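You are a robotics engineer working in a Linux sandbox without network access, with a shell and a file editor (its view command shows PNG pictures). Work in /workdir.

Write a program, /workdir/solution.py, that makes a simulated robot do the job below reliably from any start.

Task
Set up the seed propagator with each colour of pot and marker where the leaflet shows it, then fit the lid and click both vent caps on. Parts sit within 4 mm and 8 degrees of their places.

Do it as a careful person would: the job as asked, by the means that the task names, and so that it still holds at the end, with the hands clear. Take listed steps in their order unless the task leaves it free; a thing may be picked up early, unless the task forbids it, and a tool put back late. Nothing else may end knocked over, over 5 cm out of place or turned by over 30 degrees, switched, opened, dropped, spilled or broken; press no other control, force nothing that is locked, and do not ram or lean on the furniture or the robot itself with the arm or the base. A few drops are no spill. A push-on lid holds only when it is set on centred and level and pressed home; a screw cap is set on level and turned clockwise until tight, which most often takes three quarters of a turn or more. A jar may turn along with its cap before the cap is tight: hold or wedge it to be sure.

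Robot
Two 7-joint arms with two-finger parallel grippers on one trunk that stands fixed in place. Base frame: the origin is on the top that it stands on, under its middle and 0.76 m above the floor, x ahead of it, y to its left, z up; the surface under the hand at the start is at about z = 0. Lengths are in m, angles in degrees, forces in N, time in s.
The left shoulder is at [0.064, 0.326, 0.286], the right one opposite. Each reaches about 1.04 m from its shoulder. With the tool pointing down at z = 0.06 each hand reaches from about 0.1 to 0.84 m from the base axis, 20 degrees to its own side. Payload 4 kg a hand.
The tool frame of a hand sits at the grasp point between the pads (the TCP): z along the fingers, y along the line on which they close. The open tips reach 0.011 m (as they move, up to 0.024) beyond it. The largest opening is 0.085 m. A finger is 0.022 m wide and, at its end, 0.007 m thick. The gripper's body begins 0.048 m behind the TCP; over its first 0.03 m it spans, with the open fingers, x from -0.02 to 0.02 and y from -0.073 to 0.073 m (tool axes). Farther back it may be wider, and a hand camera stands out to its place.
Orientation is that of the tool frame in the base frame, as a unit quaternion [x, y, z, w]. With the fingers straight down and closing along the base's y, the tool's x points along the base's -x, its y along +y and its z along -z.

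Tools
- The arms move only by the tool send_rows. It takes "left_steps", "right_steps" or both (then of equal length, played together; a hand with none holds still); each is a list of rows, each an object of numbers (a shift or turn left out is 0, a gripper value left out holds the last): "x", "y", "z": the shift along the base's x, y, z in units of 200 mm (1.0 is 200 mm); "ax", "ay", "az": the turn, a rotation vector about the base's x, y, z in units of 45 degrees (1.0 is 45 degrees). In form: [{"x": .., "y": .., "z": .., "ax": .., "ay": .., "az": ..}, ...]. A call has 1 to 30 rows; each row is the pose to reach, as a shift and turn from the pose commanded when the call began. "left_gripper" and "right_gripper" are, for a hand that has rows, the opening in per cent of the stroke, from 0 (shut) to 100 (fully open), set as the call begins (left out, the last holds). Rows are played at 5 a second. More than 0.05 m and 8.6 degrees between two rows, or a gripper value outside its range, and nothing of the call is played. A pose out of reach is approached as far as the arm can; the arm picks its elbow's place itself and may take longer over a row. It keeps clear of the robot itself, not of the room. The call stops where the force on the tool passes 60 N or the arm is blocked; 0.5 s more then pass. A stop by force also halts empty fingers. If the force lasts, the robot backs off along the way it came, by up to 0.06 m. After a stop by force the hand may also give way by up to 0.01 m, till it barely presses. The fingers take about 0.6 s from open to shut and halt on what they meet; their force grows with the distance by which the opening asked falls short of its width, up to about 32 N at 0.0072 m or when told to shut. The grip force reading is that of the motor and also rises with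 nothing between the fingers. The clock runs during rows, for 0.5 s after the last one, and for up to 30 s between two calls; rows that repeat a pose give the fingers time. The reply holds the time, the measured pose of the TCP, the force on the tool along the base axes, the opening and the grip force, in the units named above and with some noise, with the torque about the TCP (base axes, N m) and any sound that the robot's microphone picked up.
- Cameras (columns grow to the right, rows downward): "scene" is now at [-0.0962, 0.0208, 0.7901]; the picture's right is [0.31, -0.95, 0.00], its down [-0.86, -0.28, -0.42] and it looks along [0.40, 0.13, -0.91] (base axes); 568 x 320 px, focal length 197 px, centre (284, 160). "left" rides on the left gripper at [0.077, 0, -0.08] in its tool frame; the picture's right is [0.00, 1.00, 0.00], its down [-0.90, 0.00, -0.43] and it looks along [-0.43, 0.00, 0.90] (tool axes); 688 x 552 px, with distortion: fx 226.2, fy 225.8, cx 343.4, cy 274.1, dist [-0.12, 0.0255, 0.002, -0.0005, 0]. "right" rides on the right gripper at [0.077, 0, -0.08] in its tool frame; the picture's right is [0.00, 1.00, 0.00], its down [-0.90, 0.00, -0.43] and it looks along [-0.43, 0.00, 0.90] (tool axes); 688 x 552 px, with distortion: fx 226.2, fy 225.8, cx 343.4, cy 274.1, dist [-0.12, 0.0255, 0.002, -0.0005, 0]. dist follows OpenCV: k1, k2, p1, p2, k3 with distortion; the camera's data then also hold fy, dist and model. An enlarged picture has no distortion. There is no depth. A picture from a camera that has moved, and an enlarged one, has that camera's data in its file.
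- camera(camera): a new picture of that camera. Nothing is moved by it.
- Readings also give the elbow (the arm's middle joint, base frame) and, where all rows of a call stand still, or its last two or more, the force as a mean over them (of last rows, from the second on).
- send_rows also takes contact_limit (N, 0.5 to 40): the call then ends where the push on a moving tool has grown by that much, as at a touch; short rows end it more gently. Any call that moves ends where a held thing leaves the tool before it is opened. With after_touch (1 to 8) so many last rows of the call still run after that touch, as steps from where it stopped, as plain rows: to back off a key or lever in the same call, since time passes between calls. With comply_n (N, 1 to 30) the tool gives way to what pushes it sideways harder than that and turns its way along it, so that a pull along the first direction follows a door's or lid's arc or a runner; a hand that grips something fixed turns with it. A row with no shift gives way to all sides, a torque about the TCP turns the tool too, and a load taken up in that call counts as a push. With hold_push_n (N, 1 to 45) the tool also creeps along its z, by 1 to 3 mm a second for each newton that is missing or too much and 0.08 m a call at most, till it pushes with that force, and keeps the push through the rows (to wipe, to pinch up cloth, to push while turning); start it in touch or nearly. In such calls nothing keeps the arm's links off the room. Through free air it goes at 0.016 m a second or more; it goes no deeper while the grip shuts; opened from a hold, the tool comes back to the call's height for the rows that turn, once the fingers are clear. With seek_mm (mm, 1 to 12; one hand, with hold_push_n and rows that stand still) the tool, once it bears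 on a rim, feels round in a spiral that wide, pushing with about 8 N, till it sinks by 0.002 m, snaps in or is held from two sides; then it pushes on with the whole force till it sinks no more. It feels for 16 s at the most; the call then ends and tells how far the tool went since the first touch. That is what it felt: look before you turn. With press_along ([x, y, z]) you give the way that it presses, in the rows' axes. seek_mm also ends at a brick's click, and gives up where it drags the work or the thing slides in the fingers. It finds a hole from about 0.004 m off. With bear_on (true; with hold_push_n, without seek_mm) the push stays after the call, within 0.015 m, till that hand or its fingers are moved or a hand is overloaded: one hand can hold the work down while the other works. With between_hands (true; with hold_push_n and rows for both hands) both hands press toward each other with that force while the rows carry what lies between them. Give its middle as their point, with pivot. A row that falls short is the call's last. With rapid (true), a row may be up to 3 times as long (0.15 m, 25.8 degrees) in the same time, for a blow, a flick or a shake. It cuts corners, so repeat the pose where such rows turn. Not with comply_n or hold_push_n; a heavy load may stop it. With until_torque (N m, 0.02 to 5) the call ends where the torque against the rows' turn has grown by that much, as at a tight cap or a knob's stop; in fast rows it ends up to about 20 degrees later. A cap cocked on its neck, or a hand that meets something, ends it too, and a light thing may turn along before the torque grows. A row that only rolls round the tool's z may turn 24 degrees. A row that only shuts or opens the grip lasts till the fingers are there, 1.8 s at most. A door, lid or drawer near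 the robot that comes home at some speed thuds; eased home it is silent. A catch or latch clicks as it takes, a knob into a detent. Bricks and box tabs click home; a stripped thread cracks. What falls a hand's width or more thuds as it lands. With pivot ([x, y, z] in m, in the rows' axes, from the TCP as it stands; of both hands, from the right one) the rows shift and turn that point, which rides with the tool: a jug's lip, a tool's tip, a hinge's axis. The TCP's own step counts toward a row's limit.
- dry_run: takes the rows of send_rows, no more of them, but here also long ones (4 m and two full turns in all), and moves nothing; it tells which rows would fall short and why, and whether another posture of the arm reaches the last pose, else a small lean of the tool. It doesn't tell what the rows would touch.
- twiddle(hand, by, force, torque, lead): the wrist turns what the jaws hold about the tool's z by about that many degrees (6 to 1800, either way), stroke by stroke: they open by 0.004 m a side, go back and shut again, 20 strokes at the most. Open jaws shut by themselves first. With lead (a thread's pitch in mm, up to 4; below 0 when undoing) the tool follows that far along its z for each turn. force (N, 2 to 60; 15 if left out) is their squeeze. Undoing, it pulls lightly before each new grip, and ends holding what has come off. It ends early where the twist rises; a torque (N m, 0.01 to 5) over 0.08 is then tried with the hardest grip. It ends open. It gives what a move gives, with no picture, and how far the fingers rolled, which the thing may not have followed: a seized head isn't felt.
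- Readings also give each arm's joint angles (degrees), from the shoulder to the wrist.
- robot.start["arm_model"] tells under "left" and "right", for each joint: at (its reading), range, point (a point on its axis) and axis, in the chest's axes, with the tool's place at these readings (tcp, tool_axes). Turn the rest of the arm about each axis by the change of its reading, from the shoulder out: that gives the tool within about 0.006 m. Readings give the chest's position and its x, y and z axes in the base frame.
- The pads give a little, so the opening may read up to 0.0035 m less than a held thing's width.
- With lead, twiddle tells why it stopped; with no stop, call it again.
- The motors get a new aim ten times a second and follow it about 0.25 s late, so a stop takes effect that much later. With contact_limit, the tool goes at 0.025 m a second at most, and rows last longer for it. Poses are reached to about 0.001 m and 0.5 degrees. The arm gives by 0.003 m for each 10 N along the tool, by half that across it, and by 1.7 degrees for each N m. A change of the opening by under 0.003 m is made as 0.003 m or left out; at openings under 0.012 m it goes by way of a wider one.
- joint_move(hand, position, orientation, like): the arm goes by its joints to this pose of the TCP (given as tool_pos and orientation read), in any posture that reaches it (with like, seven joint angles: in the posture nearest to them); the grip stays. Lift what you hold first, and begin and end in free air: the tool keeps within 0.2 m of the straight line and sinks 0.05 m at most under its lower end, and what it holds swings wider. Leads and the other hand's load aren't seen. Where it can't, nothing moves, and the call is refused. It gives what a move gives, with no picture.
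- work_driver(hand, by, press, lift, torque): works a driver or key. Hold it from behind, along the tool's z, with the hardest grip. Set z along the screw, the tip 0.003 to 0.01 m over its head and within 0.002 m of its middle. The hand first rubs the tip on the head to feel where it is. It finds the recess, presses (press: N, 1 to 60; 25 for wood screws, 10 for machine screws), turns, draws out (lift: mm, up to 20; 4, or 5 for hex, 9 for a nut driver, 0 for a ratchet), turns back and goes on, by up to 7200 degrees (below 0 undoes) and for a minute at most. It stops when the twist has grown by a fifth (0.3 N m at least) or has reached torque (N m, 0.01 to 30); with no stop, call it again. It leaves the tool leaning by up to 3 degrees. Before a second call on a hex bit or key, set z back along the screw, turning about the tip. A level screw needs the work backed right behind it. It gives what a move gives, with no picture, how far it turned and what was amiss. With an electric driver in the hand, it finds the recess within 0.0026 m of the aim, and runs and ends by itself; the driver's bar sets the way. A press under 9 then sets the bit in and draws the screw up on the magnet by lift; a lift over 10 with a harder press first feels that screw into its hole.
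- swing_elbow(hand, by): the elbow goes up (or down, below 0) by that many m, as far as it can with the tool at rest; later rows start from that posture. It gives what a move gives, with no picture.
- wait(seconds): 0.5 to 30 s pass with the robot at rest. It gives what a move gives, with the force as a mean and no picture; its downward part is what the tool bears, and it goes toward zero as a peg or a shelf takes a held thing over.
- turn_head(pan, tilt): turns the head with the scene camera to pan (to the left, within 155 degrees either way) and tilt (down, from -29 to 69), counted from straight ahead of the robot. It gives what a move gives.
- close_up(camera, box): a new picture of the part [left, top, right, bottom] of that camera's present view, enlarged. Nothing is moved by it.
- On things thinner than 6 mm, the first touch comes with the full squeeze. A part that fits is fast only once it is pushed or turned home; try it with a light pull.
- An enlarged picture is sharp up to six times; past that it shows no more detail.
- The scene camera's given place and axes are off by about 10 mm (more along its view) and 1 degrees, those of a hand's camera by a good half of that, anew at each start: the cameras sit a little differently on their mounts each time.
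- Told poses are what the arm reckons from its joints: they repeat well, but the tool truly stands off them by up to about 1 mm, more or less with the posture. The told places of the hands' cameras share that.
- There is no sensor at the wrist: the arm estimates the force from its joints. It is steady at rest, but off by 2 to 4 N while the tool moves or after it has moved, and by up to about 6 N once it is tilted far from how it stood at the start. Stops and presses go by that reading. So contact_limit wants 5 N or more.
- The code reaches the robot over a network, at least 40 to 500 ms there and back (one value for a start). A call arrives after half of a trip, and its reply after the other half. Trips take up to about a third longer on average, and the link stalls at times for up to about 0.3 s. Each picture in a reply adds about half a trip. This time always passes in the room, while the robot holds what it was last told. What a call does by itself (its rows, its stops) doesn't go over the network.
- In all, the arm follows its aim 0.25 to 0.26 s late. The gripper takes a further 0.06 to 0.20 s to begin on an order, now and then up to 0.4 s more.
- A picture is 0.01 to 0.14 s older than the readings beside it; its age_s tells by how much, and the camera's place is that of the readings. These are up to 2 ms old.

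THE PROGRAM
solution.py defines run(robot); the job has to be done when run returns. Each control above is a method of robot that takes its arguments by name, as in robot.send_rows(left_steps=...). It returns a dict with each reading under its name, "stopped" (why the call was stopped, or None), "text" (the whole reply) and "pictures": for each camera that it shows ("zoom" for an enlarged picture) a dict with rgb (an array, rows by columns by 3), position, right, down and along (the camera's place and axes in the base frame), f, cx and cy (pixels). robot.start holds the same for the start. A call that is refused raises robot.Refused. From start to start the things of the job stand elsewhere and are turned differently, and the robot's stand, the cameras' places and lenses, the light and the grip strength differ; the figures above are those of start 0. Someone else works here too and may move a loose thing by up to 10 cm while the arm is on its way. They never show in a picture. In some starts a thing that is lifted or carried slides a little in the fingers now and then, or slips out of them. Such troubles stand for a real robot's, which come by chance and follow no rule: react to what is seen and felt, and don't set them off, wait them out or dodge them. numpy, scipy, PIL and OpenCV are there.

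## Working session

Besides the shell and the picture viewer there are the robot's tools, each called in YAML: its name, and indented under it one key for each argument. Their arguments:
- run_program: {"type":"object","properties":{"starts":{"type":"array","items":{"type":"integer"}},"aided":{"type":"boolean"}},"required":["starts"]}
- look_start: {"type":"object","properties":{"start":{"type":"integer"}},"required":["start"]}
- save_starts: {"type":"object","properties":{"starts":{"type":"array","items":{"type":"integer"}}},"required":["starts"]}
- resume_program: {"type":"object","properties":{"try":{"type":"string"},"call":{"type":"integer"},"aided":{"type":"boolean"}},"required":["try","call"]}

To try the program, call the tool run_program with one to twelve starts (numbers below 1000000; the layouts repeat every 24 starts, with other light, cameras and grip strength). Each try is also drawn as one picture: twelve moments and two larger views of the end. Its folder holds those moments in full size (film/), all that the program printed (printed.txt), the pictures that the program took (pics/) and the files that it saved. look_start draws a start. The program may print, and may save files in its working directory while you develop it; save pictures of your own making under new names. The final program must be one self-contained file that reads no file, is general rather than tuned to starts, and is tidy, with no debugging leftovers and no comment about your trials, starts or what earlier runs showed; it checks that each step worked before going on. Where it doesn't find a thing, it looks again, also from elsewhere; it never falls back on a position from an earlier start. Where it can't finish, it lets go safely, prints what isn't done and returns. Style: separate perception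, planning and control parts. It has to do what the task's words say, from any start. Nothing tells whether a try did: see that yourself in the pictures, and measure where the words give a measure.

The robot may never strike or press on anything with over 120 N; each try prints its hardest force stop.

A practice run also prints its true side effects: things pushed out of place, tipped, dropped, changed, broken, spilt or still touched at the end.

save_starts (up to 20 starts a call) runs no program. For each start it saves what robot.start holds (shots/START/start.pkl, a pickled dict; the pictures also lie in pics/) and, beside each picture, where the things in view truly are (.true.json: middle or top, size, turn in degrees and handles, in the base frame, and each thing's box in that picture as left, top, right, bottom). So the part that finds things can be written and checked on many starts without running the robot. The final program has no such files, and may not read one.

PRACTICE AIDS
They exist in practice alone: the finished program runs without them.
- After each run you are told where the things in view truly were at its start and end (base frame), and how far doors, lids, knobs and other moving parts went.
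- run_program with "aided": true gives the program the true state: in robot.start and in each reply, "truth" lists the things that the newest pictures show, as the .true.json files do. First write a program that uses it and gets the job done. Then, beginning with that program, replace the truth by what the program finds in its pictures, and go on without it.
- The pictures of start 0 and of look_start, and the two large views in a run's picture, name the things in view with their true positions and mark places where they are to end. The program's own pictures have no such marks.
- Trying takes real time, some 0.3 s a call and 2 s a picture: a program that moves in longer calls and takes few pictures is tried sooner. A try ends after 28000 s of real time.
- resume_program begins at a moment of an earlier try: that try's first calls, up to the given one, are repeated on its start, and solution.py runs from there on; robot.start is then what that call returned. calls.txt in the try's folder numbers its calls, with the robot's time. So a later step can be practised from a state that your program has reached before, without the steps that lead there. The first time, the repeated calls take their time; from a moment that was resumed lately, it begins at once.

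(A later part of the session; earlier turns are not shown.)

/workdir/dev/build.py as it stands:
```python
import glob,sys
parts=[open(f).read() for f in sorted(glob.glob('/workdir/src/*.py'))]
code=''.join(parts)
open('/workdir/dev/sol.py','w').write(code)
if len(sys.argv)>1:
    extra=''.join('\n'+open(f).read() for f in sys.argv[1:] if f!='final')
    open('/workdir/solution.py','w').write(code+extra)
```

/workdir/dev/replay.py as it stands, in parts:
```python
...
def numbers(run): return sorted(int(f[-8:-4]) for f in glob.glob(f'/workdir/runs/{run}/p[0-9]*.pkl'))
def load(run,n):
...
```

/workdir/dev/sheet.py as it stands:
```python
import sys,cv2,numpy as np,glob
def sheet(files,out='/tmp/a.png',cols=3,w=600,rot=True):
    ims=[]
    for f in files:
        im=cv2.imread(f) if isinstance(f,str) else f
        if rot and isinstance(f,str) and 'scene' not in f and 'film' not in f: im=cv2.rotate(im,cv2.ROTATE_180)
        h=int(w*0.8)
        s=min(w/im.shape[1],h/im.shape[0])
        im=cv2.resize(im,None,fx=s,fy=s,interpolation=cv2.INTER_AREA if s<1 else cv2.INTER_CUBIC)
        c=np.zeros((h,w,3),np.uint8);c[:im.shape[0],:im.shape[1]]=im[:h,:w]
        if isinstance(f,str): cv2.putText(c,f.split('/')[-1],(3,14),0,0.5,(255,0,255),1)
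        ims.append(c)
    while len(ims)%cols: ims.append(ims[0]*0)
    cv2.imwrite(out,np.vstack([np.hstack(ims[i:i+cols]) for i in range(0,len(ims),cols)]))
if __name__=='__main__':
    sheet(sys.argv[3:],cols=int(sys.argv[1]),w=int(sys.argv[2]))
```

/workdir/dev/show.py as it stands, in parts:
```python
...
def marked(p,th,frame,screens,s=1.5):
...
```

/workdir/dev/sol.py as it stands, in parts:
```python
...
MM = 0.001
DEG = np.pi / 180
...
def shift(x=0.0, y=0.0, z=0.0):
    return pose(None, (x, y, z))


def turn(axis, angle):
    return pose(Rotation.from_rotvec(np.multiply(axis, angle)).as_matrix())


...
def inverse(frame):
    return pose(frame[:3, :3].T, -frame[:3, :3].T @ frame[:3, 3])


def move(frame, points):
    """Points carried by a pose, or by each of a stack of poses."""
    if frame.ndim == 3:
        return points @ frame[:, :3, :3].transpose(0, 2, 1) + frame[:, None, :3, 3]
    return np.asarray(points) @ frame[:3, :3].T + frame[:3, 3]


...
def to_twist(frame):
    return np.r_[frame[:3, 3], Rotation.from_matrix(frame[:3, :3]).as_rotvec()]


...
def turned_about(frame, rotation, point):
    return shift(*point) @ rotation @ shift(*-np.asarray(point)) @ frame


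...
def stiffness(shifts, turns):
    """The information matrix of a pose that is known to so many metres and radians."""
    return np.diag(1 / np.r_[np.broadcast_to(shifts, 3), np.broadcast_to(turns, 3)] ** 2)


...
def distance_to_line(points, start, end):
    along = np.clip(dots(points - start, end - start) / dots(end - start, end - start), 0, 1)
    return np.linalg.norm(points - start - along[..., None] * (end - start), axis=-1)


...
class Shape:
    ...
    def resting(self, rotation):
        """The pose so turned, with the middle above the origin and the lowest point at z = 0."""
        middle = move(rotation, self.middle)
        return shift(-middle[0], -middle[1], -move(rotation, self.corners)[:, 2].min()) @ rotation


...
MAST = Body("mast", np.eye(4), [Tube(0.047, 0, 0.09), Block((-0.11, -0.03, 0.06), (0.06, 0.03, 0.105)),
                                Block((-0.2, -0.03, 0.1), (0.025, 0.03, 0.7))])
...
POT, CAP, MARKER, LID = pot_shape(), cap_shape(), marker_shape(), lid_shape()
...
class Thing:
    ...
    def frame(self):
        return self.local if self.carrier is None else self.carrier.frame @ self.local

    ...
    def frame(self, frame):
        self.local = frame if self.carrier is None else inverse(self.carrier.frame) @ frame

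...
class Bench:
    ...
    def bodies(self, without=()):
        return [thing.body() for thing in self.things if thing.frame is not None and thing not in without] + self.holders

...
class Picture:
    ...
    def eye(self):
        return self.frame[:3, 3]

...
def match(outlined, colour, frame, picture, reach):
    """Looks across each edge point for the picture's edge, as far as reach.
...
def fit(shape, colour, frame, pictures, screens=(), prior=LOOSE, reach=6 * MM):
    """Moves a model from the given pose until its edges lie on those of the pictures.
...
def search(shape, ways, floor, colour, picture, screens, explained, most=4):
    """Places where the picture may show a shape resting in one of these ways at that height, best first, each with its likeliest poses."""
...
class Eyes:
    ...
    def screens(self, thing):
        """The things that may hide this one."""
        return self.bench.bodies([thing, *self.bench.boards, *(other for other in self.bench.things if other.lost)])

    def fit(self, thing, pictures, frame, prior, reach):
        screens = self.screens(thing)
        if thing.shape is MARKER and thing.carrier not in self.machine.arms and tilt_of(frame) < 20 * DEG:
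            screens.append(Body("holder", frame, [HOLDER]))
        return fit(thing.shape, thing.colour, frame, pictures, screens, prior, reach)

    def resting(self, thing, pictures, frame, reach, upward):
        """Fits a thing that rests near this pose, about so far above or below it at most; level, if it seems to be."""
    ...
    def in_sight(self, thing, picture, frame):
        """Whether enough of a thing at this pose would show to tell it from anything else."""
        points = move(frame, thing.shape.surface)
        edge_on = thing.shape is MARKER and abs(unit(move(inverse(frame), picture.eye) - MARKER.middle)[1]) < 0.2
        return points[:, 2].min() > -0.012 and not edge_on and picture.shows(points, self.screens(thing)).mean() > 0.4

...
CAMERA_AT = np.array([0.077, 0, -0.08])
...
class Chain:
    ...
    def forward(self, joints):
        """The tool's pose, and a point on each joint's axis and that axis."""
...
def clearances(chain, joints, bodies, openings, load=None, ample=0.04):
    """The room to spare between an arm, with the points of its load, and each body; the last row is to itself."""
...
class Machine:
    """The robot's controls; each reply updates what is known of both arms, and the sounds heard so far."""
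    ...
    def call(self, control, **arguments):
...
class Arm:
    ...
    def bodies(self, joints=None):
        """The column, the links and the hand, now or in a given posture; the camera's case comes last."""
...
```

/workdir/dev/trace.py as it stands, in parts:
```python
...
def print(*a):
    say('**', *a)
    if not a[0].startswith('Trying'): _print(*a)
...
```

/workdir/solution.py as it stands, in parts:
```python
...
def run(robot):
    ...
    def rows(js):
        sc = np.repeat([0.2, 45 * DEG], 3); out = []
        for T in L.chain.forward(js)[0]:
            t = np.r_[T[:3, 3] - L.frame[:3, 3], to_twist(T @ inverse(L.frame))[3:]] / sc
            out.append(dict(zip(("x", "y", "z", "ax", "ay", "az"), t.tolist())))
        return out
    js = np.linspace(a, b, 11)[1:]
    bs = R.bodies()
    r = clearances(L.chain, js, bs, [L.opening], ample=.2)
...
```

resume_program:
  try: "016_start166"
  call: 541
  aided: true

```text
start 166: the program ran to its end; ended at 972 s after 6 calls; force stops 0; side effects: seed vent is still touched; picture: runs/018_start166/film.png
truly, at the start (base frame, m): propagator base middle [0.29, -0.023, 0.017], turned -85.0 degrees; yellow seed pot middle [0.34, 0.395, 0.037], turned 153.0 degrees; lettuce plant marker middle [0.402, 0.254, 0.05], turned -87.0 degrees; blue seed pot middle [0.456, 0.327, 0.032], turned -58.0 degrees; kale plant marker middle [0.396, 0.378, 0.05], turned -87.0 degrees; white seed pot middle [0.214, 0.424, 0.032], turned -126.0 degrees; leek plant marker middle [0.405, 0.192, 0.05], turned -87.0 degrees; red seed pot middle [0.235, 0.25, 0.037], turned 122.0 degrees; pea plant marker middle [0.399, 0.316, 0.05], turned -87.0 degrees; propagator lid middle [0.278, -0.295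, 0.074], turned -112.0 degrees; vent cap middle [0.126, 0.183, 0.014], turned 111.0 degrees; vent cap middle [0.228, 0.14, 0.015], turned 13.0 degrees; sorrel drawer middle [0.603, -0.045, 0.376], slid to 0.0 (shut 0.0, open 0.1); fennel drawer middle [0.603, 0.099, 0.376], slid to 0.0 (shut 0.0, open 0.1); leaflet middle [0.561, -0.013, 0.133], turned -92.0 degrees; cosmos drawer middle [0.603, 0.385, 0.376], slid to 0.0 (shut 0.0, open 0.1)
truly, at the end (base frame, m): propagator base middle [0.29, -0.023, 0.017], turned -85.0 degrees; yellow seed pot middle [0.361, 0.027, 0.043], turned 155.0 degrees; lettuce plant marker middle [0.312, 0.023, 0.056], turned -85.0 degrees; blue seed pot middle [0.368, -0.061, 0.043], turned -70.0 degrees; kale plant marker middle [0.319, -0.064, 0.056], turned 95.0 degrees; white seed pot middle [0.253, 0.018, 0.043], turned -173.0 degrees; leek plant marker middle [0.202, 0.015, 0.056], turned -85.0 degrees; red seed pot middle [0.26, -0.069, 0.043], turned 112.0 degrees; pea plant marker middle [0.212, -0.073, 0.056], turned -85.0 degrees; propagator lid middle [0.29, -0.022, 0.08], turned -85.0 degrees; vent cap middle [0.379, 0.022, 0.243], turned 4.0 degrees; vent cap middle [0.215, -0.028, 0.126], turned 48.0 degrees; leaflet middle [0.561, -0.013, 0.133], turned -92.0 degrees; fennel drawer middle [0.603, 0.099, 0.376], slid to 0.0 (shut 0.0, open 0.1); seed pot board middle [0.286, 0.281, 0.012], turned -87.0 degrees; marigold drawer middle [0.603, 0.241, 0.376], slid to 0.0 (shut 0.0, open 0.1)
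truly, parts that move: sorrel drawer slides from 0 (shut) to 100 (open) mm: 0 at the start, 0 to 0 on the way, 0 at the end; fennel drawer slides from 0 (shut) to 100 (open) mm: 0 at the start, 0 to 0 on the way, 0 at the end; cosmos drawer slides from 0 (shut) to 100 (open) mm: 0 at the start, 0 to 0 on the way, 0 at the end; marigold drawer slides from 0 (shut) to 100 (open) mm: 0 at the start, 0 to 0 on the way, 0 at the end
['right arm', 'right arm', 'right arm', 'right arm', 'right hand', 'right hand']
[[200.  200.  200.  200.  200.  200.  200.  200.  200.  200. ]
 [200.  200.  200.  200.  200.  200.  200.  200.  200.  200. ]
 [200.  200.  200.  200.  200.  200.  200.  200.  200.  200. ]
 [200.  200.  200.  200.  200.  200.  200.  200.  200.  200. ]
 [ 86.9  80.7  75.   69.8  65.2  61.6  59.   57.7  57.9  58.7]
 [159.7 157.3 155.2 153.6 149.3 144.8 141.  138.  135.9 134.6]
 [132.5 135.2 138.2 141.6 143.3 141.8 140.6 139.9 139.6 139.7]]
DRY every row is in reach
[ -6.2  40.5   4.9 121.3 -51.7  87.2  33. ] -> [ -5.9  40.4   5.2 121.2 -51.5  87.4  32.9] None 966.8
[ -8.1  43.    3.7 122.1 -54.9  88.2  42.3] -> [ -8.9  43.1   2.8 122.2 -54.7  87.7  42.1] None 968.1
[-10.   45.6   2.5 122.9 -58.2  89.1  51.5] -> [-11.5  45.7   0.5 122.8 -57.8  88.   50.7] None 969.4
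[-11.9  48.1   1.3 123.7 -61.4  90.1  60.8] -> [-11.9  48.2   1.5 124.  -61.6  90.1  61.3] None 970.8
[-13.8  50.7   0.1 124.5 -64.7  91.   70. ] -> [-14.2  50.7  -0.6 124.4 -64.5  90.5  69.5] None 972.1
```

```bash
cd /workdir; cat > dev/x5.py <<'E'
def run(robot):
    np.set_printoptions(precision=1, suppress=True, linewidth=200)
    m = Machine(robot); L, R = m.arms
    a = np.radians([-4.3, 37.9, 6.1, 120.5, -48.4, 86.3, 23.8]); b = np.radians([-13.8, 50.7, 0.07, 124.5, -64.7, 91.0, 70.0])
    rng = np.random.default_rng(0)
    def jm(j):
        T = L.chain.forward(j[None])[0][0]
        try:
            rep = m.call("joint_move", hand='left', position=T[:3, 3].tolist(), orientation=Rotation.from_matrix(T[:3, :3]).as_quat().tolist(), like=np.degrees(j).tolist())
            print(np.degrees(j), '->', np.degrees(L.joints), rep['stopped'], rep['clock'], [l for l in rep['text'].split('\n') if ':' not in l])
            return not rep['stopped']
        except Trouble as e: print(np.degrees(j), e); return True
    for k in range(7):
        j = b + np.radians(rng.normal(0, 1.5, 7)) * (k > 0)
        print('room', clearances(L.chain, np.linspace(a, j, 8), R.bodies(), [L.opening], ample=.2)[4] / MM)
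        if not jm(j) or not jm(a): break
E
python3 dev/build.py dev/x5.py
```

```text
(no output)
```

resume_program:
  try: "016_start166"
  call: 541
  aided: true

```text
start 166: the program ran to its end; ended at 1011 s after 14 calls; force stops 0; side effects: seed vent is still touched; picture: runs/019_start166/film.png
truly, at the start (base frame, m): propagator base middle [0.29, -0.023, 0.017], turned -85.0 degrees; yellow seed pot middle [0.34, 0.395, 0.037], turned 153.0 degrees; lettuce plant marker middle [0.402, 0.254, 0.05], turned -87.0 degrees; blue seed pot middle [0.456, 0.327, 0.032], turned -58.0 degrees; kale plant marker middle [0.396, 0.378, 0.05], turned -87.0 degrees; white seed pot middle [0.214, 0.424, 0.032], turned -126.0 degrees; leek plant marker middle [0.405, 0.192, 0.05], turned -87.0 degrees; red seed pot middle [0.235, 0.25, 0.037], turned 122.0 degrees; pea plant marker middle [0.399, 0.316, 0.05], turned -87.0 degrees; propagator lid middle [0.278, -0.295, 0.074], turned -112.0 degrees; vent cap middle [0.126, 0.183, 0.014], turned 111.0 degrees; vent cap middle [0.228, 0.14, 0.015], turned 13.0 degrees; sorrel drawer middle [0.603, -0.045, 0.376], slid to 0.0 (shut 0.0, open 0.1); fennel drawer middle [0.603, 0.099, 0.376], slid to 0.0 (shut 0.0, open 0.1); leaflet middle [0.561, -0.013, 0.133], turned -92.0 degrees; cosmos drawer middle [0.603, 0.385, 0.376], slid to 0.0 (shut 0.0, open 0.1)
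truly, at the end (base frame, m): propagator base middle [0.29, -0.023, 0.017], turned -85.0 degrees; yellow seed pot middle [0.361, 0.027, 0.043], turned 155.0 degrees; lettuce plant marker middle [0.312, 0.023, 0.056], turned -85.0 degrees; blue seed pot middle [0.368, -0.061, 0.043], turned -70.0 degrees; kale plant marker middle [0.319, -0.064, 0.056], turned 95.0 degrees; white seed pot middle [0.253, 0.018, 0.043], turned -173.0 degrees; leek plant marker middle [0.202, 0.015, 0.056], turned -85.0 degrees; red seed pot middle [0.26, -0.069, 0.043], turned 112.0 degrees; pea plant marker middle [0.212, -0.073, 0.056], turned -85.0 degrees; propagator lid middle [0.29, -0.022, 0.08], turned -85.0 degrees; vent cap middle [0.379, 0.022, 0.243], turned 4.0 degrees; vent cap middle [0.215, -0.028, 0.126], turned 48.0 degrees; leaflet middle [0.561, -0.013, 0.133], turned -92.0 degrees; seed pot board middle [0.286, 0.281, 0.012], turned -87.0 degrees; fennel drawer middle [0.603, 0.099, 0.376], slid to 0.0 (shut 0.0, open 0.1); marigold drawer middle [0.603, 0.241, 0.376], slid to 0.0 (shut 0.0, open 0.1)
truly, parts that move: sorrel drawer slides from 0 (shut) to 100 (open) mm: 0 at the start, 0 to 0 on the way, 0 at the end; fennel drawer slides from 0 (shut) to 100 (open) mm: 0 at the start, 0 to 0 on the way, 0 at the end; cosmos drawer slides from 0 (shut) to 100 (open) mm: 0 at the start, 0 to 0 on the way, 0 at the end; marigold drawer slides from 0 (shut) to 100 (open) mm: 0 at the start, 0 to 0 on the way, 0 at the end
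room [91.5 84.2 75.8 68.4 62.5 58.8 57.6 58.7]
[-13.8  50.7   0.1 124.5 -64.7  91.   70. ] -> [-14.7  50.8  -1.  124.6 -64.5  90.2  69.7] None 968.4 []
[ -4.3  37.9   6.1 120.5 -48.4  86.3  23.8] -> [ -4.2  37.9   6.1 120.4 -48.2  86.4  23.6] None 971.6 []
room [91.5 83.4 74.  65.3 57.6 51.1 46.5 44. ]
[-12.4  49.6  -1.8 123.6 -64.6  87.5  69.7] -> [-12.9  49.6  -2.4 123.5 -64.4  87.1  69.5] None 974.8 []
[ -4.3  37.9   6.1 120.5 -48.4  86.3  23.8] -> [ -4.8  38.    5.7 120.7 -48.4  86.1  23.9] None 978.0 []
room [91.5 84.2 76.1 69.7 65.6 64.7 66.3 70.3]
[-15.7  49.6  -0.7 124.  -64.1  92.6  69.8] -> [-16.   49.8  -1.2 124.1 -64.   92.4  69.9] None 981.2 []
[ -4.3  37.9   6.1 120.5 -48.4  86.3  23.8] -> [ -4.3  37.8   6.  120.4 -48.2  86.3  23.8] None 984.4 []
room [91.5 84.6 76.3 68.7 61.9 56.4 52.3 50.2]
[-11.8  49.7   0.6 125.9 -64.6  89.9  68.6] -> [-11.1  49.7   1.5 125.7 -64.5  90.6  68.5] None 987.6 []
[ -4.3  37.9   6.1 120.5 -48.4  86.3  23.8] -> [ -4.7  37.8   5.6 120.6 -48.3  86.   23.6] None 990.8 []
room [91.5 83.6 74.6 66.9 61.1 57.9 57.4 59. ]
[-14.5  51.   -1.4 124.2 -64.9  91.8  70.3] -> [-14.8  51.2  -1.8 124.2 -64.9  91.6  70.6] None 994.0 []
[ -4.3  37.9   6.1 120.5 -48.4  86.3  23.8] -> [ -4.5  37.7   6.  120.7 -48.3  86.1  23.8] None 997.2 []
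room [91.5 86.2 79.5 73.4 68.2 63.9 60.8 59.1]
[-13.3  49.7  -0.1 125.7 -62.5  89.1  72.3] -> [-14.2  49.9  -1.4 125.5 -62.2  88.3  71.6] None 1000.5 []
[ -4.3  37.9   6.1 120.5 -48.4  86.3  23.8] -> [ -4.3  38.    6.4 120.7 -48.6  86.4  24.1] None 1003.8 []
room [91.5 85.4 78.2 71.9 66.7 63.1 61.3 59.9]
[-11.8  51.9   0.5 124.  -62.5  93.9  72.7] -> [-12.1  51.8   0.2 124.1 -62.4  93.7  72.4] None 1007.2 []
[ -4.3  37.9   6.1 120.5 -48.4  86.3  23.8] -> [ -4.4  38.    6.1 120.6 -48.5  86.3  24. ] None 1010.5 []
```

```bash
cd /workdir; sed -i 's/b = np.radians(\[-13.8.*$/b = np.radians([-15.6, 57.1, 0, 126.5, -72.8, 93.4, 93.1])/' dev/x5.py; python3 - <<'E'
s=open('/workdir/dev/x5.py').read()
s=s.replace("        if not jm(j) or","""        sc = np.repeat([0.2, 45 * DEG], 3); out = []
        for T in L.chain.forward(np.linspace(L.joints, j, 11)[1:])[0]:
            t = np.r_[T[:3, 3] - L.frame[:3, 3], to_twist(T @ inverse(L.frame))[3:]] / sc
            out.append(dict(zip(("x", "y", "z", "ax", "ay", "az"), t.tolist())))
        print('DRY', robot.dry_run(left_steps=out)['text'][:600])
        print('self', clearances(L.chain, np.linspace(a, j, 8), [MAST], [L.opening], ample=.2) / MM)
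        if not jm(j) or""")
open('/workdir/dev/x5.py','w').write(s)
E
python3 dev/build.py dev/x5.py
```

```text
(no output)
```

resume_program:
  try: "016_start166"
  call: 541
  aided: true

```text
start 166: the program ran to its end; ended at 1005 s after 21 calls; force stops 0; side effects: seed vent is still touched; picture: runs/020_start166/film.png
truly, at the start (base frame, m): propagator base middle [0.29, -0.023, 0.017], turned -85.0 degrees; yellow seed pot middle [0.34, 0.395, 0.037], turned 153.0 degrees; lettuce plant marker middle [0.402, 0.254, 0.05], turned -87.0 degrees; blue seed pot middle [0.456, 0.327, 0.032], turned -58.0 degrees; kale plant marker middle [0.396, 0.378, 0.05], turned -87.0 degrees; white seed pot middle [0.214, 0.424, 0.032], turned -126.0 degrees; leek plant marker middle [0.405, 0.192, 0.05], turned -87.0 degrees; red seed pot middle [0.235, 0.25, 0.037], turned 122.0 degrees; pea plant marker middle [0.399, 0.316, 0.05], turned -87.0 degrees; propagator lid middle [0.278, -0.295, 0.074], turned -112.0 degrees; vent cap middle [0.126, 0.183, 0.014], turned 111.0 degrees; vent cap middle [0.228, 0.14, 0.015], turned 13.0 degrees; sorrel drawer middle [0.603, -0.045, 0.376], slid to 0.0 (shut 0.0, open 0.1); fennel drawer middle [0.603, 0.099, 0.376], slid to 0.0 (shut 0.0, open 0.1); leaflet middle [0.561, -0.013, 0.133], turned -92.0 degrees; cosmos drawer middle [0.603, 0.385, 0.376], slid to 0.0 (shut 0.0, open 0.1)
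truly, at the end (base frame, m): propagator base middle [0.29, -0.023, 0.017], turned -85.0 degrees; yellow seed pot middle [0.361, 0.027, 0.043], turned 155.0 degrees; lettuce plant marker middle [0.312, 0.023, 0.056], turned -85.0 degrees; blue seed pot middle [0.368, -0.061, 0.043], turned -70.0 degrees; kale plant marker middle [0.319, -0.064, 0.056], turned 95.0 degrees; white seed pot middle [0.253, 0.018, 0.043], turned -173.0 degrees; leek plant marker middle [0.202, 0.015, 0.056], turned -85.0 degrees; red seed pot middle [0.26, -0.069, 0.043], turned 112.0 degrees; pea plant marker middle [0.212, -0.073, 0.056], turned -85.0 degrees; propagator lid middle [0.29, -0.022, 0.08], turned -85.0 degrees; vent cap middle [0.379, 0.022, 0.243], turned 4.0 degrees; vent cap middle [0.215, -0.028, 0.126], turned 48.0 degrees; leaflet middle [0.561, -0.013, 0.133], turned -92.0 degrees; seed pot board middle [0.286, 0.281, 0.012], turned -87.0 degrees; fennel drawer middle [0.603, 0.099, 0.376], slid to 0.0 (shut 0.0, open 0.1); marigold drawer middle [0.603, 0.241, 0.376], slid to 0.0 (shut 0.0, open 0.1)
truly, parts that move: sorrel drawer slides from 0 (shut) to 100 (open) mm: 0 at the start, 0 to 0 on the way, 0 at the end; fennel drawer slides from 0 (shut) to 100 (open) mm: 0 at the start, 0 to 0 on the way, 0 at the end; cosmos drawer slides from 0 (shut) to 100 (open) mm: 0 at the start, 0 to 0 on the way, 0 at the end; marigold drawer slides from 0 (shut) to 100 (open) mm: 0 at the start, 0 to 0 on the way, 0 at the end
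2  -1.4 126.5 -72.6  92.3  92.7] None 969.8 []
[ -4.3  37.9   6.1 120.5 -48.4  86.3  23.8] -> [ -4.4  38.    6.1 120.5 -48.4  86.3  24. ] None 974.1 []
room [91.5 79.5 67.  56.4 48.8 45.5 46.1 48.6]
DRY every row is in reach
self [[200.  200.  200.  200.  200.  200.  200.  200. ]
 [130.4 137.2 145.6 145.7 145.5 147.1 148.4 151.6]]
[-14.2  56.   -1.9 125.6 -72.7  89.9  92.8] -> [-15.3  56.3  -3.4 125.4 -72.4  88.8  92.3] None 978.6 []
[ -4.3  37.9   6.1 120.5 -48.4  86.3  23.8] -> [ -5.1  38.    5.1 120.5 -48.2  86.   23.5] None 983.0 []
room [91.5 80.3 69.4 62.2 60.3 63.  69.8 73.4]
DRY every row is in reach
self [[200.  200.  200.  200.  200.  200.  200.  200. ]
 [130.4 135.2 141.7 139.8 137.7 137.6 137.4 139. ]]
[-17.5  56.   -0.8 126.  -72.2  95.   92.9] joint_move was refused: it found no way there; nothing moved
[ -4.3  37.9   6.1 120.5 -48.4  86.3  23.8] -> [ -5.1  38.    5.1 120.5 -48.2  86.   23.5] None 984.2 []
room [91.5 80.6 69.1 59.3 52.3 49.  49.5 52.2]
DRY every row is in reach
self [[200.  200.  200.  200.  200.  200.  200.  200. ]
 [130.4 134.9 141.3 140.7 138.8 138.8 138.4 139.7]]
[-13.6  56.1   0.5 127.9 -72.7  92.3  91.7] -> [-14.6  56.2  -0.7 127.6 -72.2  91.3  91.4] None 988.6 []
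[ -4.3  37.9   6.1 120.5 -48.4  86.3  23.8] -> [ -4.7  38.    5.8 120.5 -48.3  86.3  24. ] None 992.9 []
room [91.5 79.7 67.7 58.8 54.6 55.3 59.8 65.2]
DRY every row is in reach
self [[200.  200.  200.  200.  200.  200.  200.  200. ]
 [130.4 135.6 142.5 141.  139.3 139.7 139.7 141.7]]
[-16.3  57.4  -1.5 126.2 -73.   94.2  93.4] joint_move was refused: it found no way there; nothing moved
[ -4.3  37.9   6.1 120.5 -48.4  86.3  23.8] -> [ -4.7  38.    5.8 120.5 -48.3  86.3  24. ] None 994.1 []
room [91.5 82.2 72.3 64.  58.  55.  55.1 57.6]
DRY every row is in reach
self [[200.  200.  200.  200.  200.  200.  200.  200. ]
 [130.4 135.  141.2 138.9 136.7 136.5 136.1 137.6]]
[-15.1  56.1  -0.2 127.7 -70.6  91.5  95.4] -> [-16.6  56.3  -2.1 127.6 -70.2  90.   95. ] None 998.7 []
[ -4.3  37.9   6.1 120.5 -48.4  86.3  23.8] -> [ -4.9  37.8   5.5 120.8 -48.4  85.9  23.8] None 1003.2 []
room [91.5 81.5 71.  62.5 57.  54.6 55.3 59.5]
DRY every row is in reach
self [[200.  200.  200.  200.  200.  200.  200.  200. ]
 [130.4 134.5 140.1 136.5 133.5 132.8 132.2 133.4]]
[-13.6  58.3   0.4 126.  -70.6  96.3  95.8] joint_move was refused: it found no way there; nothing moved
[ -4.3  37.9   6.1 120.5 -48.4  86.3  23.8] -> [ -4.9  37.8   5.4 120.7 -48.4  85.9  23.9] None 1004.5 []
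```

```bash
cd /workdir; cat > /tmp/u.py <<'E'
import sys;sys.path.insert(0,'/workdir/dev')
from replay import *
import re
j,a,p=load('016_start166',543)
L,R=j.arms
print(np.degrees(L.chain.low),np.degrees(L.chain.high))
C=[('OK',[-15.6, 57.1, 0, 126.5, -72.8, 93.4, 93.1]),('OK',[-14.2,56.,-1.9,125.6,-72.7,89.9,92.8]),('NO',[-17.5,56.,-0.8,126.,-72.2,95.,92.9]),('OK',[-13.6,56.1,0.5,127.9,-72.7,92.3,91.7]),('NO',[-16.3,57.4,-1.5,126.2,-73.,94.2,93.4]),('OK',[-15.1,56.1,-0.2,127.7,-70.6,91.5,95.4]),('NO',[-13.6,58.3,0.4,126.,-70.6,96.3,95.8]),('NO',[-30.2,49,0,115.5,-46.2,106.8,80.7])]
for k,q in C:
    t,pts,ax=L.chain.forward(np.radians([q])); t=t[0];pts=pts[0]
    print(k,'tool',t[:3,3]/MM,'z',t[:3,2]*10,'cam',move(t,CAMERA_AT)/MM,'wrist',pts[5]/MM,pts[6]/MM,'cam-fore',round(distance_to_line(move(t,CAMERA_AT),pts[3],pts[5])/MM))
E
python3 /tmp/u.py; grep -h REFUSED runs/*/log.txt | cut -c1-230 | head -30
```

```text
[-175. -126. -175.    2. -175. -117. -175.] [175. 126. 175. 145. 175. 117. 175.]
OK tool [374.7 110.2 224.5] z [ -0.2 -10.    0.8] cam [453.6 188.1 217.8] wrist [381.9 418.7 200.6] [378.  251.9 213.5] cam-fore 242
OK tool [369.7  95.6 217.3] z [ -0.7 -10.    0.3] cam [452.3 169.8 217.1] wrist [392.1 404.1 207.3] [380.  237.3 212.7] cam-fore 242
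NO tool [380.8 119.6 240.6] z [-0.1 -9.9  1.1] cam [458.6 198.4 233.5] wrist [383.9 427.2 207.1] [382.3 260.8 225.2] cam-fore 241
OK tool [361.   99.5 223.3] z [ -0.6 -10.    0.5] cam [442.3 174.8 216. ] wrist [378.3 408.1 206.8] [369.  241.2 215.7] cam-fore 242
NO tool [376.9 109.1 233.7] z [-0.2 -9.9  1.1] cam [455.7 186.9 225.2] wrist [383.6 416.6 199.1] [380.  250.2 217.8] cam-fore 242
OK tool [354.9 105.5 222.4] z [ -0.7 -10.    0.5] cam [437.7 179.5 220.9] wrist [377.9 413.7 206.8] [365.5 247.  215.3] cam-fore 242
NO tool [358.2 103.6 233. ] z [-0.9 -9.9  1.3] cam [442.  176.1 224.9] wrist [385.3 409.4 193.3] [370.7 244.  214.8] cam-fore 241
NO tool [324.1 234.8 290.2] z [-2.7 -9.6  1. ] cam [420.  290.6 284.7] wrist [407.9 531.1 258.9] [362.7 370.8 275.9] cam-fore 237
[372 681s 818r]   REFUSED left [ -9.5  28.4   0.5 115.8 -33.6  83.4 -26.9] [-20.9  56.8   0.  123.8 -68.1  95.7  61.9] [381.6 145.6 233.8] []
[377 691s 833r]   REFUSED left [ -9.2  28.8   1.9 115.4 -34.4  84.7 -87.2] [ -20.7   57.3    0.   123.   -68.    96.1 -149.2] [383.8 146.1 232. ] []
[420 840s 949r]   REFUSED left [ -9.7  24.5   5.5 111.8 -23.1  89.5  64.3] [-30.2  49.    0.  115.5 -46.2 106.8  80.7] [324.3 234.7 290.3] [('right hand', 66, 58)]
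```

```bash
cd /workdir; awk -F'[][ ]' '$2>=268 && $2<=350' runs/016_start166/log.txt | cut -c1-170 | head -50; python3 dev/show.py "016_start166,291,blue marker" "016_start166,300,blue marker" "016_start166,310,blue marker" "016_start166,319,blue marker"
```

```text
[268 477s 633r]   STOP joint_move stopped (left hand): the held thing left the tool; the commanded pose is now the measured one
[268 477s 633r] ** Trying again: the blue marker has slipped from the fingers.
[268 477s 633r] scan [342.  395.7   0. ] [ 0.  0. -1.] ['blue marker']
[273 481s 640r]   spot blue marker err [-2.5 -1.7 -5.9] tilt 94.2/95 yaw -108.3/-109.0 zooms 1
[273 481s 640r] take blue marker to base [319.8 -64.   17. ]
[273 481s 641r]   grasp left w12 gap 7.0 cost 123
[277 490s 647r]   locate blue marker True q0.96 t0.82 n168 err [-3.4 -0.8 -4.1] tilt 94.2/95 yaw -108.7/-109.0
[280 495s 651r]   locate blue marker True q0.85 t0.74 n112 err [-5.  -0.2 -4. ] tilt 93.8/95 yaw -108.5/-109.0
[283 499s 656r]   seize left lean 105 tool tilt 18 open 12.1 N 43.0
[285 501s 659r]   held q0.86 t0.43 n36 fits 7 change [ 0.2  4.9 -0.  37.1  0.4  0.1] err [  3.   -7.7 -22.9] tilt 129.6/95 yaw -108.2/-109.0
[285 501s 660r] HANDOVER blue marker from left to w38 l15 cost 30
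[291 514s 677r]   held FAILED 0.43478260869565216 err [  0.5 -20.9 -11.3] tilt 56.7/21 yaw 0.1/-2.0
[293 517s 679r] ** Trying again: the blue marker cannot be made out in the hand.
[294 517s 680r]   held q0.80 t0.02 n108 fits 14 change [ -0.4  -3.1   2.8 -25.3  -0.8  -0.7] err [ -0.3 -12.3  -0.1] tilt 31.4/21 yaw -0.9/-2.0
[294 517s 682r] HANDOVER blue marker from left to w38 l0 cost 28
[300 534s 702r]   held q0.96 t0.95 n128 fits 4 change [ -0.    1.5  -2.4 -10.5  -0.3  -0.3] err [-0.3 -3.1 -0.6] tilt 51.0/51 yaw -1.0/-1.0
[302 537s 705r] ** Trying again: the blue marker has moved in the fingers.
[303 537s 706r]   held q0.79 t0.15 n20 fits 14 change [0.1 0.1 0.6 8.5 0.7 0. ] err [ 0.1 -6.8 -5. ] tilt 59.5/51 yaw -0.4/-1.0
[303 537s 706r] HANDOVER blue marker from left to w38 l0 cost 42
[310 556s 729r]   held q1.00 t0.89 n103 fits 4 change [-0.3 -1.3 -2.8 -9.1 -0.9  0.2] err [-0.7 -1.4 -2.4] tilt 50.3/51 yaw -1.1/-1.0
[312 558s 732r] ** Trying again: the blue marker has moved in the fingers.
[313 558s 733r]   held q0.78 t0.17 n21 fits 14 change [ 0.3  2.5  1.4 10.3  0.9 -0.3] err [ 0.2 -5.  -5.5] tilt 60.7/51 yaw -0.5/-1.0
[313 558s 733r] HANDOVER blue marker from left to w38 l0 cost 29
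[319 575s 755r]   held q0.95 t0.94 n128 fits 4 change [-0.2 -1.4  0.5 -9.8 -0.7  0.3] err [-0.4 -2.3 -0.8] tilt 50.8/51 yaw -0.9/-1.0
[321 577s 758r] ** Trying again: the blue marker has moved in the fingers.
[322 577s 759r]   held q0.78 t0.18 n19 fits 14 change [0.2 1.  0.1 3.2 0.5 0.1] err [ 0.1 -3.1 -1.7] tilt 54.1/51 yaw -0.5/-1.0
[322 577s 760r] HANDOVER blue marker from left to w38 l-15 cost 45
[329 594s 783r]   held q0.98 t0.39 n122 fits 2 change [-0.1 -0.2 -0.8 -3.6 -0.3 -0.3] err [-0.1 -1.4 -0.4] tilt 92.2/92 yaw 12.6/13.0
[332 599s 788r]   held q1.00 t0.42 n122 fits 1 change [-0.3  0.4 -1.1  0.1  0.4  0.2] err [-0.2 -0.3 -0. ] tilt 92.4/92 yaw 13.0/13.0
[334 601s 792r]   held q0.98 t0.48 n121 fits 1 change [ 0.3 -0.   0.8 -0.1 -0.  -0.2] err [ 0.1 -0.9 -0.2] tilt 92.3/92 yaw 12.9/13.0
[336 604s 795r]   seize right lean -15 tool tilt 79 open 38.0 N 42.4
[343 617s 812r]   held q0.93 t0.93 n99 fits 1 change [-0.4  0.4 -0.1  0.3 -0.1  0.4] err [-0.5 -1.4  0.2] tilt 0.5/1 yaw 95.4/95.0
[344 617s 813r]   locate base True q0.96 t0.95 n368 err [ 0.  -1.7 -0.2] tilt 0.0/0 yaw -84.9/-85.0
[347 622s 819r]   held q0.93 t0.89 n100 fits 1 change [-0.   0.4 -0.1 -0.  -0.1 -0.2] err [-0.3 -1.7  0.1] tilt 0.1/0 yaw 94.8/95.0
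[348 623s 820r]   near [-1.  -0.2 19.  -0.   0.2 -0.2]
[350 628s 826r]   push 10 {'rows': 8} [ 1.2 -0.2  0.1  0.3 -0.1 -0.2] [-2.0, -2.3, 11.0]
016_start166 291 blue marker 0.32 112 [380.6 -45.8 249.8] 58.339117255664526 [0.38, -0.027, 0.261]
016_start166 300 blue marker 0.46 134 [380.5 -38.7 241.1] 59.53657663393672 [0.38, -0.03, 0.246]
016_start166 310 blue marker 0.44 115 [379.2 -36.9 241.4] 58.5621648776815 [0.38, -0.03, 0.246]
016_start166 319 blue marker 0.48 130 [380.2 -34.2 240.6] 58.69488039133024 [0.38, -0.03, 0.246]
```

View /tmp/a.png

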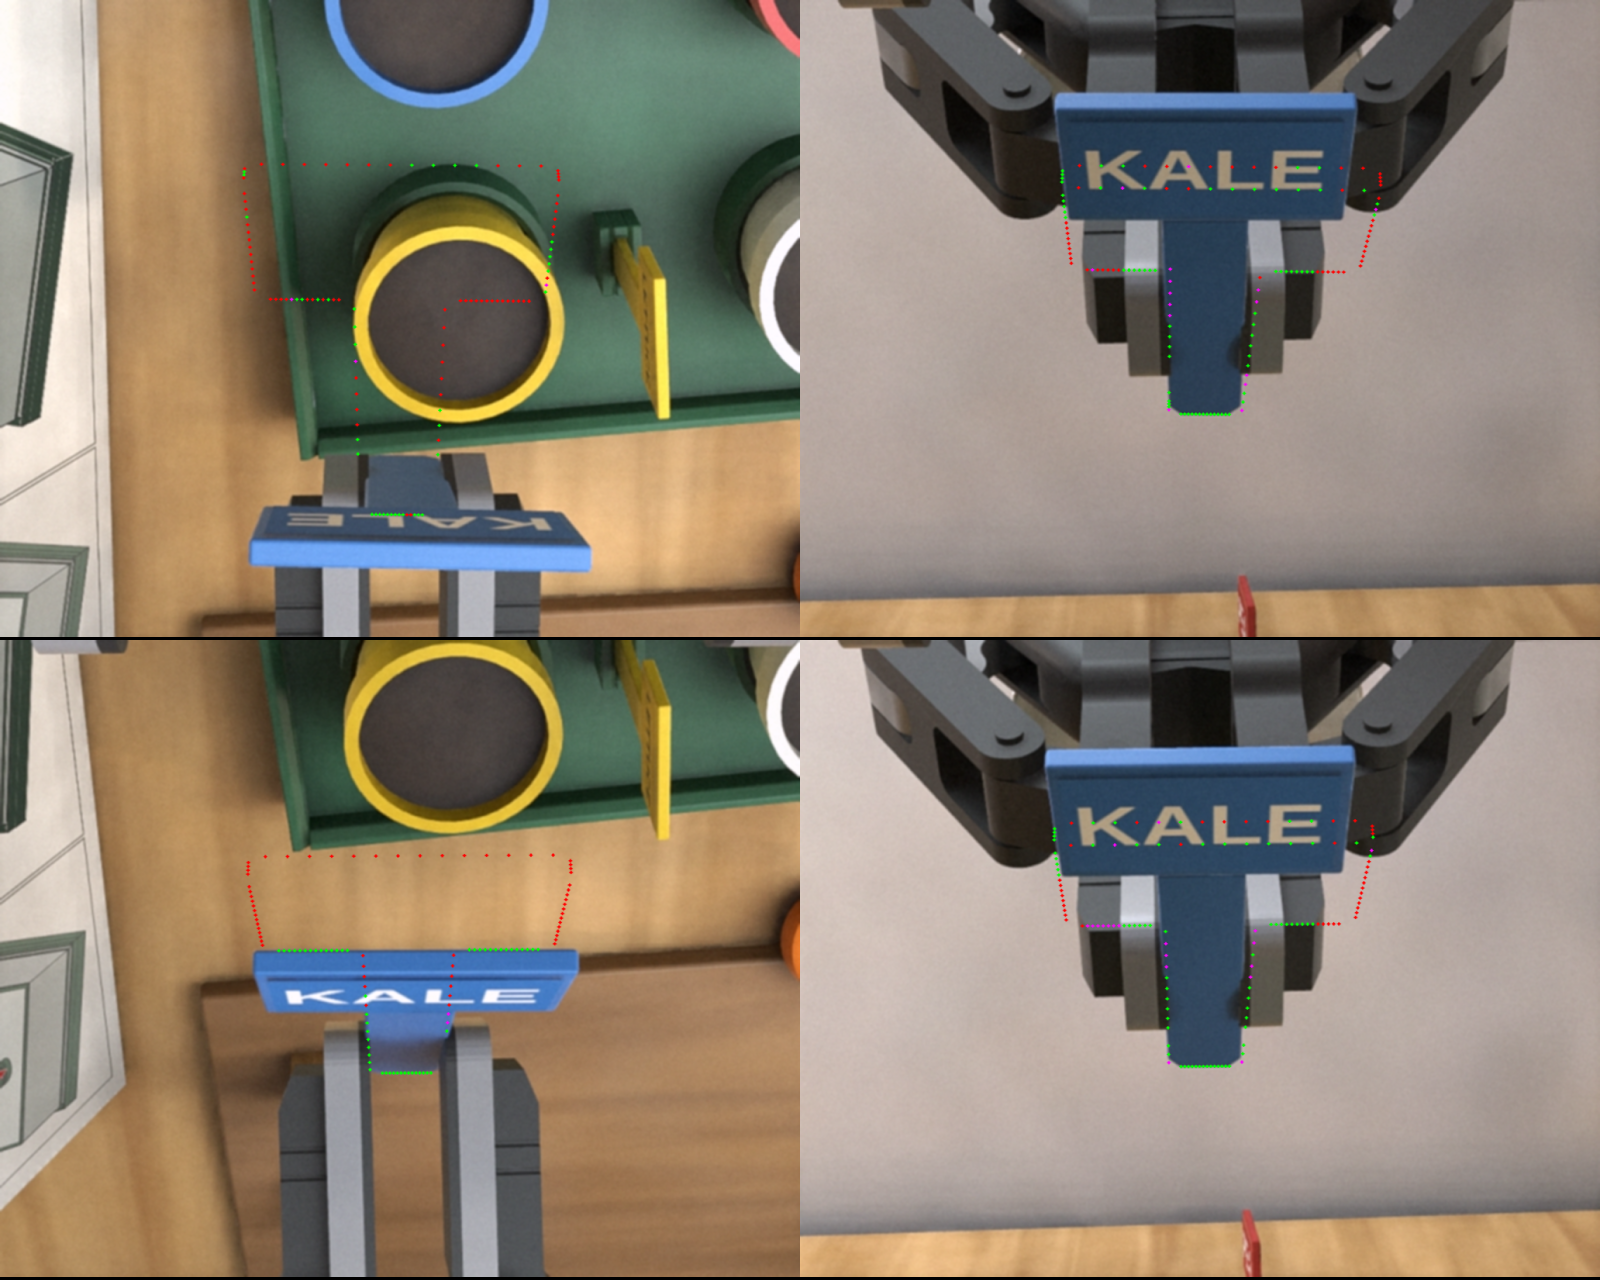

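```bash
cd /workdir; cat > dev/t_flip.py <<'E'
import sys,re;sys.path.insert(0,'/workdir/dev')
from replay import *
FLIP=turned_about(np.eye(4),turn(X,np.pi),7.3*MM*Z)
out=[]
for run in sys.argv[1:]:
    cur=None
    for line in open(f'runs/{run}/log.txt'):
        m=re.match(r'\[(\d+) ',line)
        if not m: continue
        n=int(m[1]); name=re.search(r'(locate|spot) (vent cap \d)',line)
        if not os.path.exists(f'runs/{run}/p{n:04d}.pkl') or 'MISS' in line or 'False' in line or not (name or ' held q' in line): continue
        j,a,p=load(run,n)
        th=j.by[name[2]] if name else next((x.load for x in j.arms if x.load),None)
        if th is None or th.shape is not CAP: continue
        t=re.search(r'tilt ([\d.]+)/(\d+)',line)
        if not t: continue
        if name and name[1]=='spot':
            nx=[k for k in numbers(run) if k>n][0]; fr=pickle.load(open(f'runs/{run}/p{nx:04d}.pkl','rb'))['things'][th.name][0]
        else: fr=th.frame
        if fr is None: continue
        th.lost=False; sc=j.eyes.screens(th)
        f=fit(CAP,'orange',fr,[p],sc,stiffness(3*MM,4*DEG),4*MM)
        if f.quality<.55: continue
        o=fit(CAP,'orange',f.frame@FLIP,[p],sc,stiffness(2*MM,2*DEG),2*MM)
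        wrong=abs(float(t[1])-float(t[2]))>abs(180-float(t[1])-float(t[2]))+3
        out.append((round(o.quality-f.quality,2),wrong,run,n,name[1] if name else 'held',round(f.quality,2),f.count,o.count,t[0]))
out.sort(reverse=True)
print(len(out)); print('right ones, worst:'); [print(o) for o in [o for o in out if not o[1]][:14]]
print('wrong ones:'); [print(o) for o in out if o[1]]
print(np.percentile([o[0]*100 for o in out if not o[1]],[5,25,50,75,95]))
E
python3 dev/t_flip.py $(ls runs | grep '^016\|^015_start1[23]') 2>&1 | tail -45
```

```text
345
right ones, worst:
(np.float64(-0.01), False, '015_start122', 486, 'held', np.float64(0.76), 255, 148, 'tilt 116.2/117')
(np.float64(-0.03), False, '015_start122', 500, 'held', np.float64(0.86), 230, 148, 'tilt 0.4/1')
(np.float64(-0.03), False, '015_start122', 496, 'held', np.float64(0.88), 230, 148, 'tilt 0.5/1')
(np.float64(-0.05), False, '015_start123', 584, 'locate', np.float64(0.95), 260, 177, 'tilt 0.0/0')
(np.float64(-0.06), False, '015_start123', 590, 'held', np.float64(0.88), 230, 147, 'tilt 0.4/0')
(np.float64(-0.06), False, '015_start122', 484, 'held', np.float64(0.94), 256, 153, 'tilt 116.3/117')
(np.float64(-0.07), False, '016_start167', 396, 'locate', np.float64(1.0), 224, 123, 'tilt 0.0/0')
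(np.float64(-0.07), False, '016_start166', 484, 'locate', np.float64(0.94), 260, 179, 'tilt 23.8/24')
(np.float64(-0.08), False, '016_start166', 543, 'held', np.float64(0.81), 144, 247, 'tilt 95.4/95')
(np.float64(-0.08), False, '016_start166', 58, 'spot', np.float64(0.97), 200, 176, 'tilt 25.7/26')
(np.float64(-0.08), False, '016_start164', 367, 'held', np.float64(0.9), 234, 153, 'tilt 0.2/0')
(np.float64(-0.08), False, '016_start162', 46, 'spot', np.float64(0.98), 149, 174, 'tilt 26.8/27')
(np.float64(-0.08), False, '016_start160', 611, 'held', np.float64(0.94), 233, 152, 'tilt 0.2/0')
(np.float64(-0.08), False, '015_start137', 58, 'spot', np.float64(0.97), 150, 176, 'tilt 24.8/26')
wrong ones:
(np.float64(0.27), True, '016_start160', 450, 'held', np.float64(0.63), 133, 229, 'tilt 98.7/82')
(np.float64(0.22), True, '016_start160', 421, 'held', np.float64(0.69), 138, 238, 'tilt 96.7/85')
(np.float64(0.21), True, '016_start160', 440, 'held', np.float64(0.7), 135, 230, 'tilt 101.1/82')
(np.float64(0.2), True, '016_start160', 460, 'held', np.float64(0.71), 135, 231, 'tilt 101.2/82')
(np.float64(0.16), True, '016_start160', 486, 'held', np.float64(0.74), 135, 230, 'tilt 98.6/82')
(np.float64(0.15), True, '016_start160', 468, 'held', np.float64(0.71), 258, 153, 'tilt 108.0/72')
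(np.float64(0.14), True, '016_start160', 389, 'spot', np.float64(0.86), 171, 252, 'tilt 151.6/29')
(np.float64(0.13), True, '016_start160', 476, 'held', np.float64(0.81), 136, 225, 'tilt 108.7/72')
(np.float64(0.11), True, '016_start160', 409, 'locate', np.float64(0.88), 168, 254, 'tilt 151.4/29')
(np.float64(0.09), True, '016_start160', 495, 'held', np.float64(0.74), 256, 165, 'tilt 120.7/59')
(np.float64(0.08), True, '016_start160', 500, 'held', np.float64(0.77), 254, 156, 'tilt 120.7/59')
(np.float64(0.08), True, '016_start160', 415, 'held', np.float64(0.83), 147, 230, 'tilt 152.4/29')
(np.float64(0.07), True, '016_start160', 430, 'held', np.float64(0.81), 134, 230, 'tilt 98.6/82')
(np.float64(0.06), True, '016_start160', 498, 'held', np.float64(0.77), 254, 161, 'tilt 120.7/59')
(np.float64(0.06), True, '016_start160', 471, 'held', np.float64(0.79), 258, 153, 'tilt 108.0/72')
(np.float64(0.04), True, '016_start160', 412, 'locate', np.float64(0.88), 169, 254, 'tilt 152.1/29')
[-21.6 -17.  -16.  -13.   -9. ]
```

```bash
cd /workdir; cat > /tmp/b.py <<'E'
import sys;sys.path.insert(0,'/workdir/dev')
from replay import *
from show import marked
from sheet import sheet
ims=[]
for run,n,k in (('016_start153',59,'board 1'),('016_start165',58,'board 1'),('016_start160',55,'board 2'),('016_start164',65,'board 2'),('016_start155',56,'board 2'),('016_start164',71,'board 2')):
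    j,a,p=load(run,n); th=j.by[k]; t=j.truth[k]
    fr=shift(*t['centre'][:2],0)@turn(Z,(t['yaw']+90)*DEG)
    best=None
    for f0 in (fr,fr@turn(Z,np.pi/2)):
        f=j.eyes.resting(th,[p],f0,8*MM,MM)
        if best is None or f.quality>best.quality: best=f
    print(run,n,k,t['size'],round(best.quality,2),round(best.tint,2),best.count,j.eyes.in_sight(th,p,best.frame),[o.name for o in j.bench.things if o.lost])
    ims.append(marked(p,th,best.frame,j.eyes.screens(th)))
sheet(ims,'/tmp/a.png',3,620)
E
python3 /tmp/b.py
```

```text
016_start153 59 board 1 [0.26, 0.3, 0.024] 0.66 0.51 160 True ['lid', 'white pot', 'board 1', 'board 2']
016_start165 58 board 1 [0.26, 0.3, 0.024] 0.68 0.43 153 True ['lid', 'leaflet', 'board 1', 'board 2']
016_start160 55 board 2 [0.26, 0.3, 0.01] 0.51 0.41 180 True ['lid', 'blue pot', 'board 2']
016_start164 65 board 2 [0.26, 0.3, 0.01] 0.66 0.6 124 False ['board 2']
016_start155 56 board 2 [0.26, 0.3, 0.01] 0.0 0.0 0 False ['board 2']
016_start164 71 board 2 [0.26, 0.3, 0.01] 0.92 0.44 86 False ['board 2']
```

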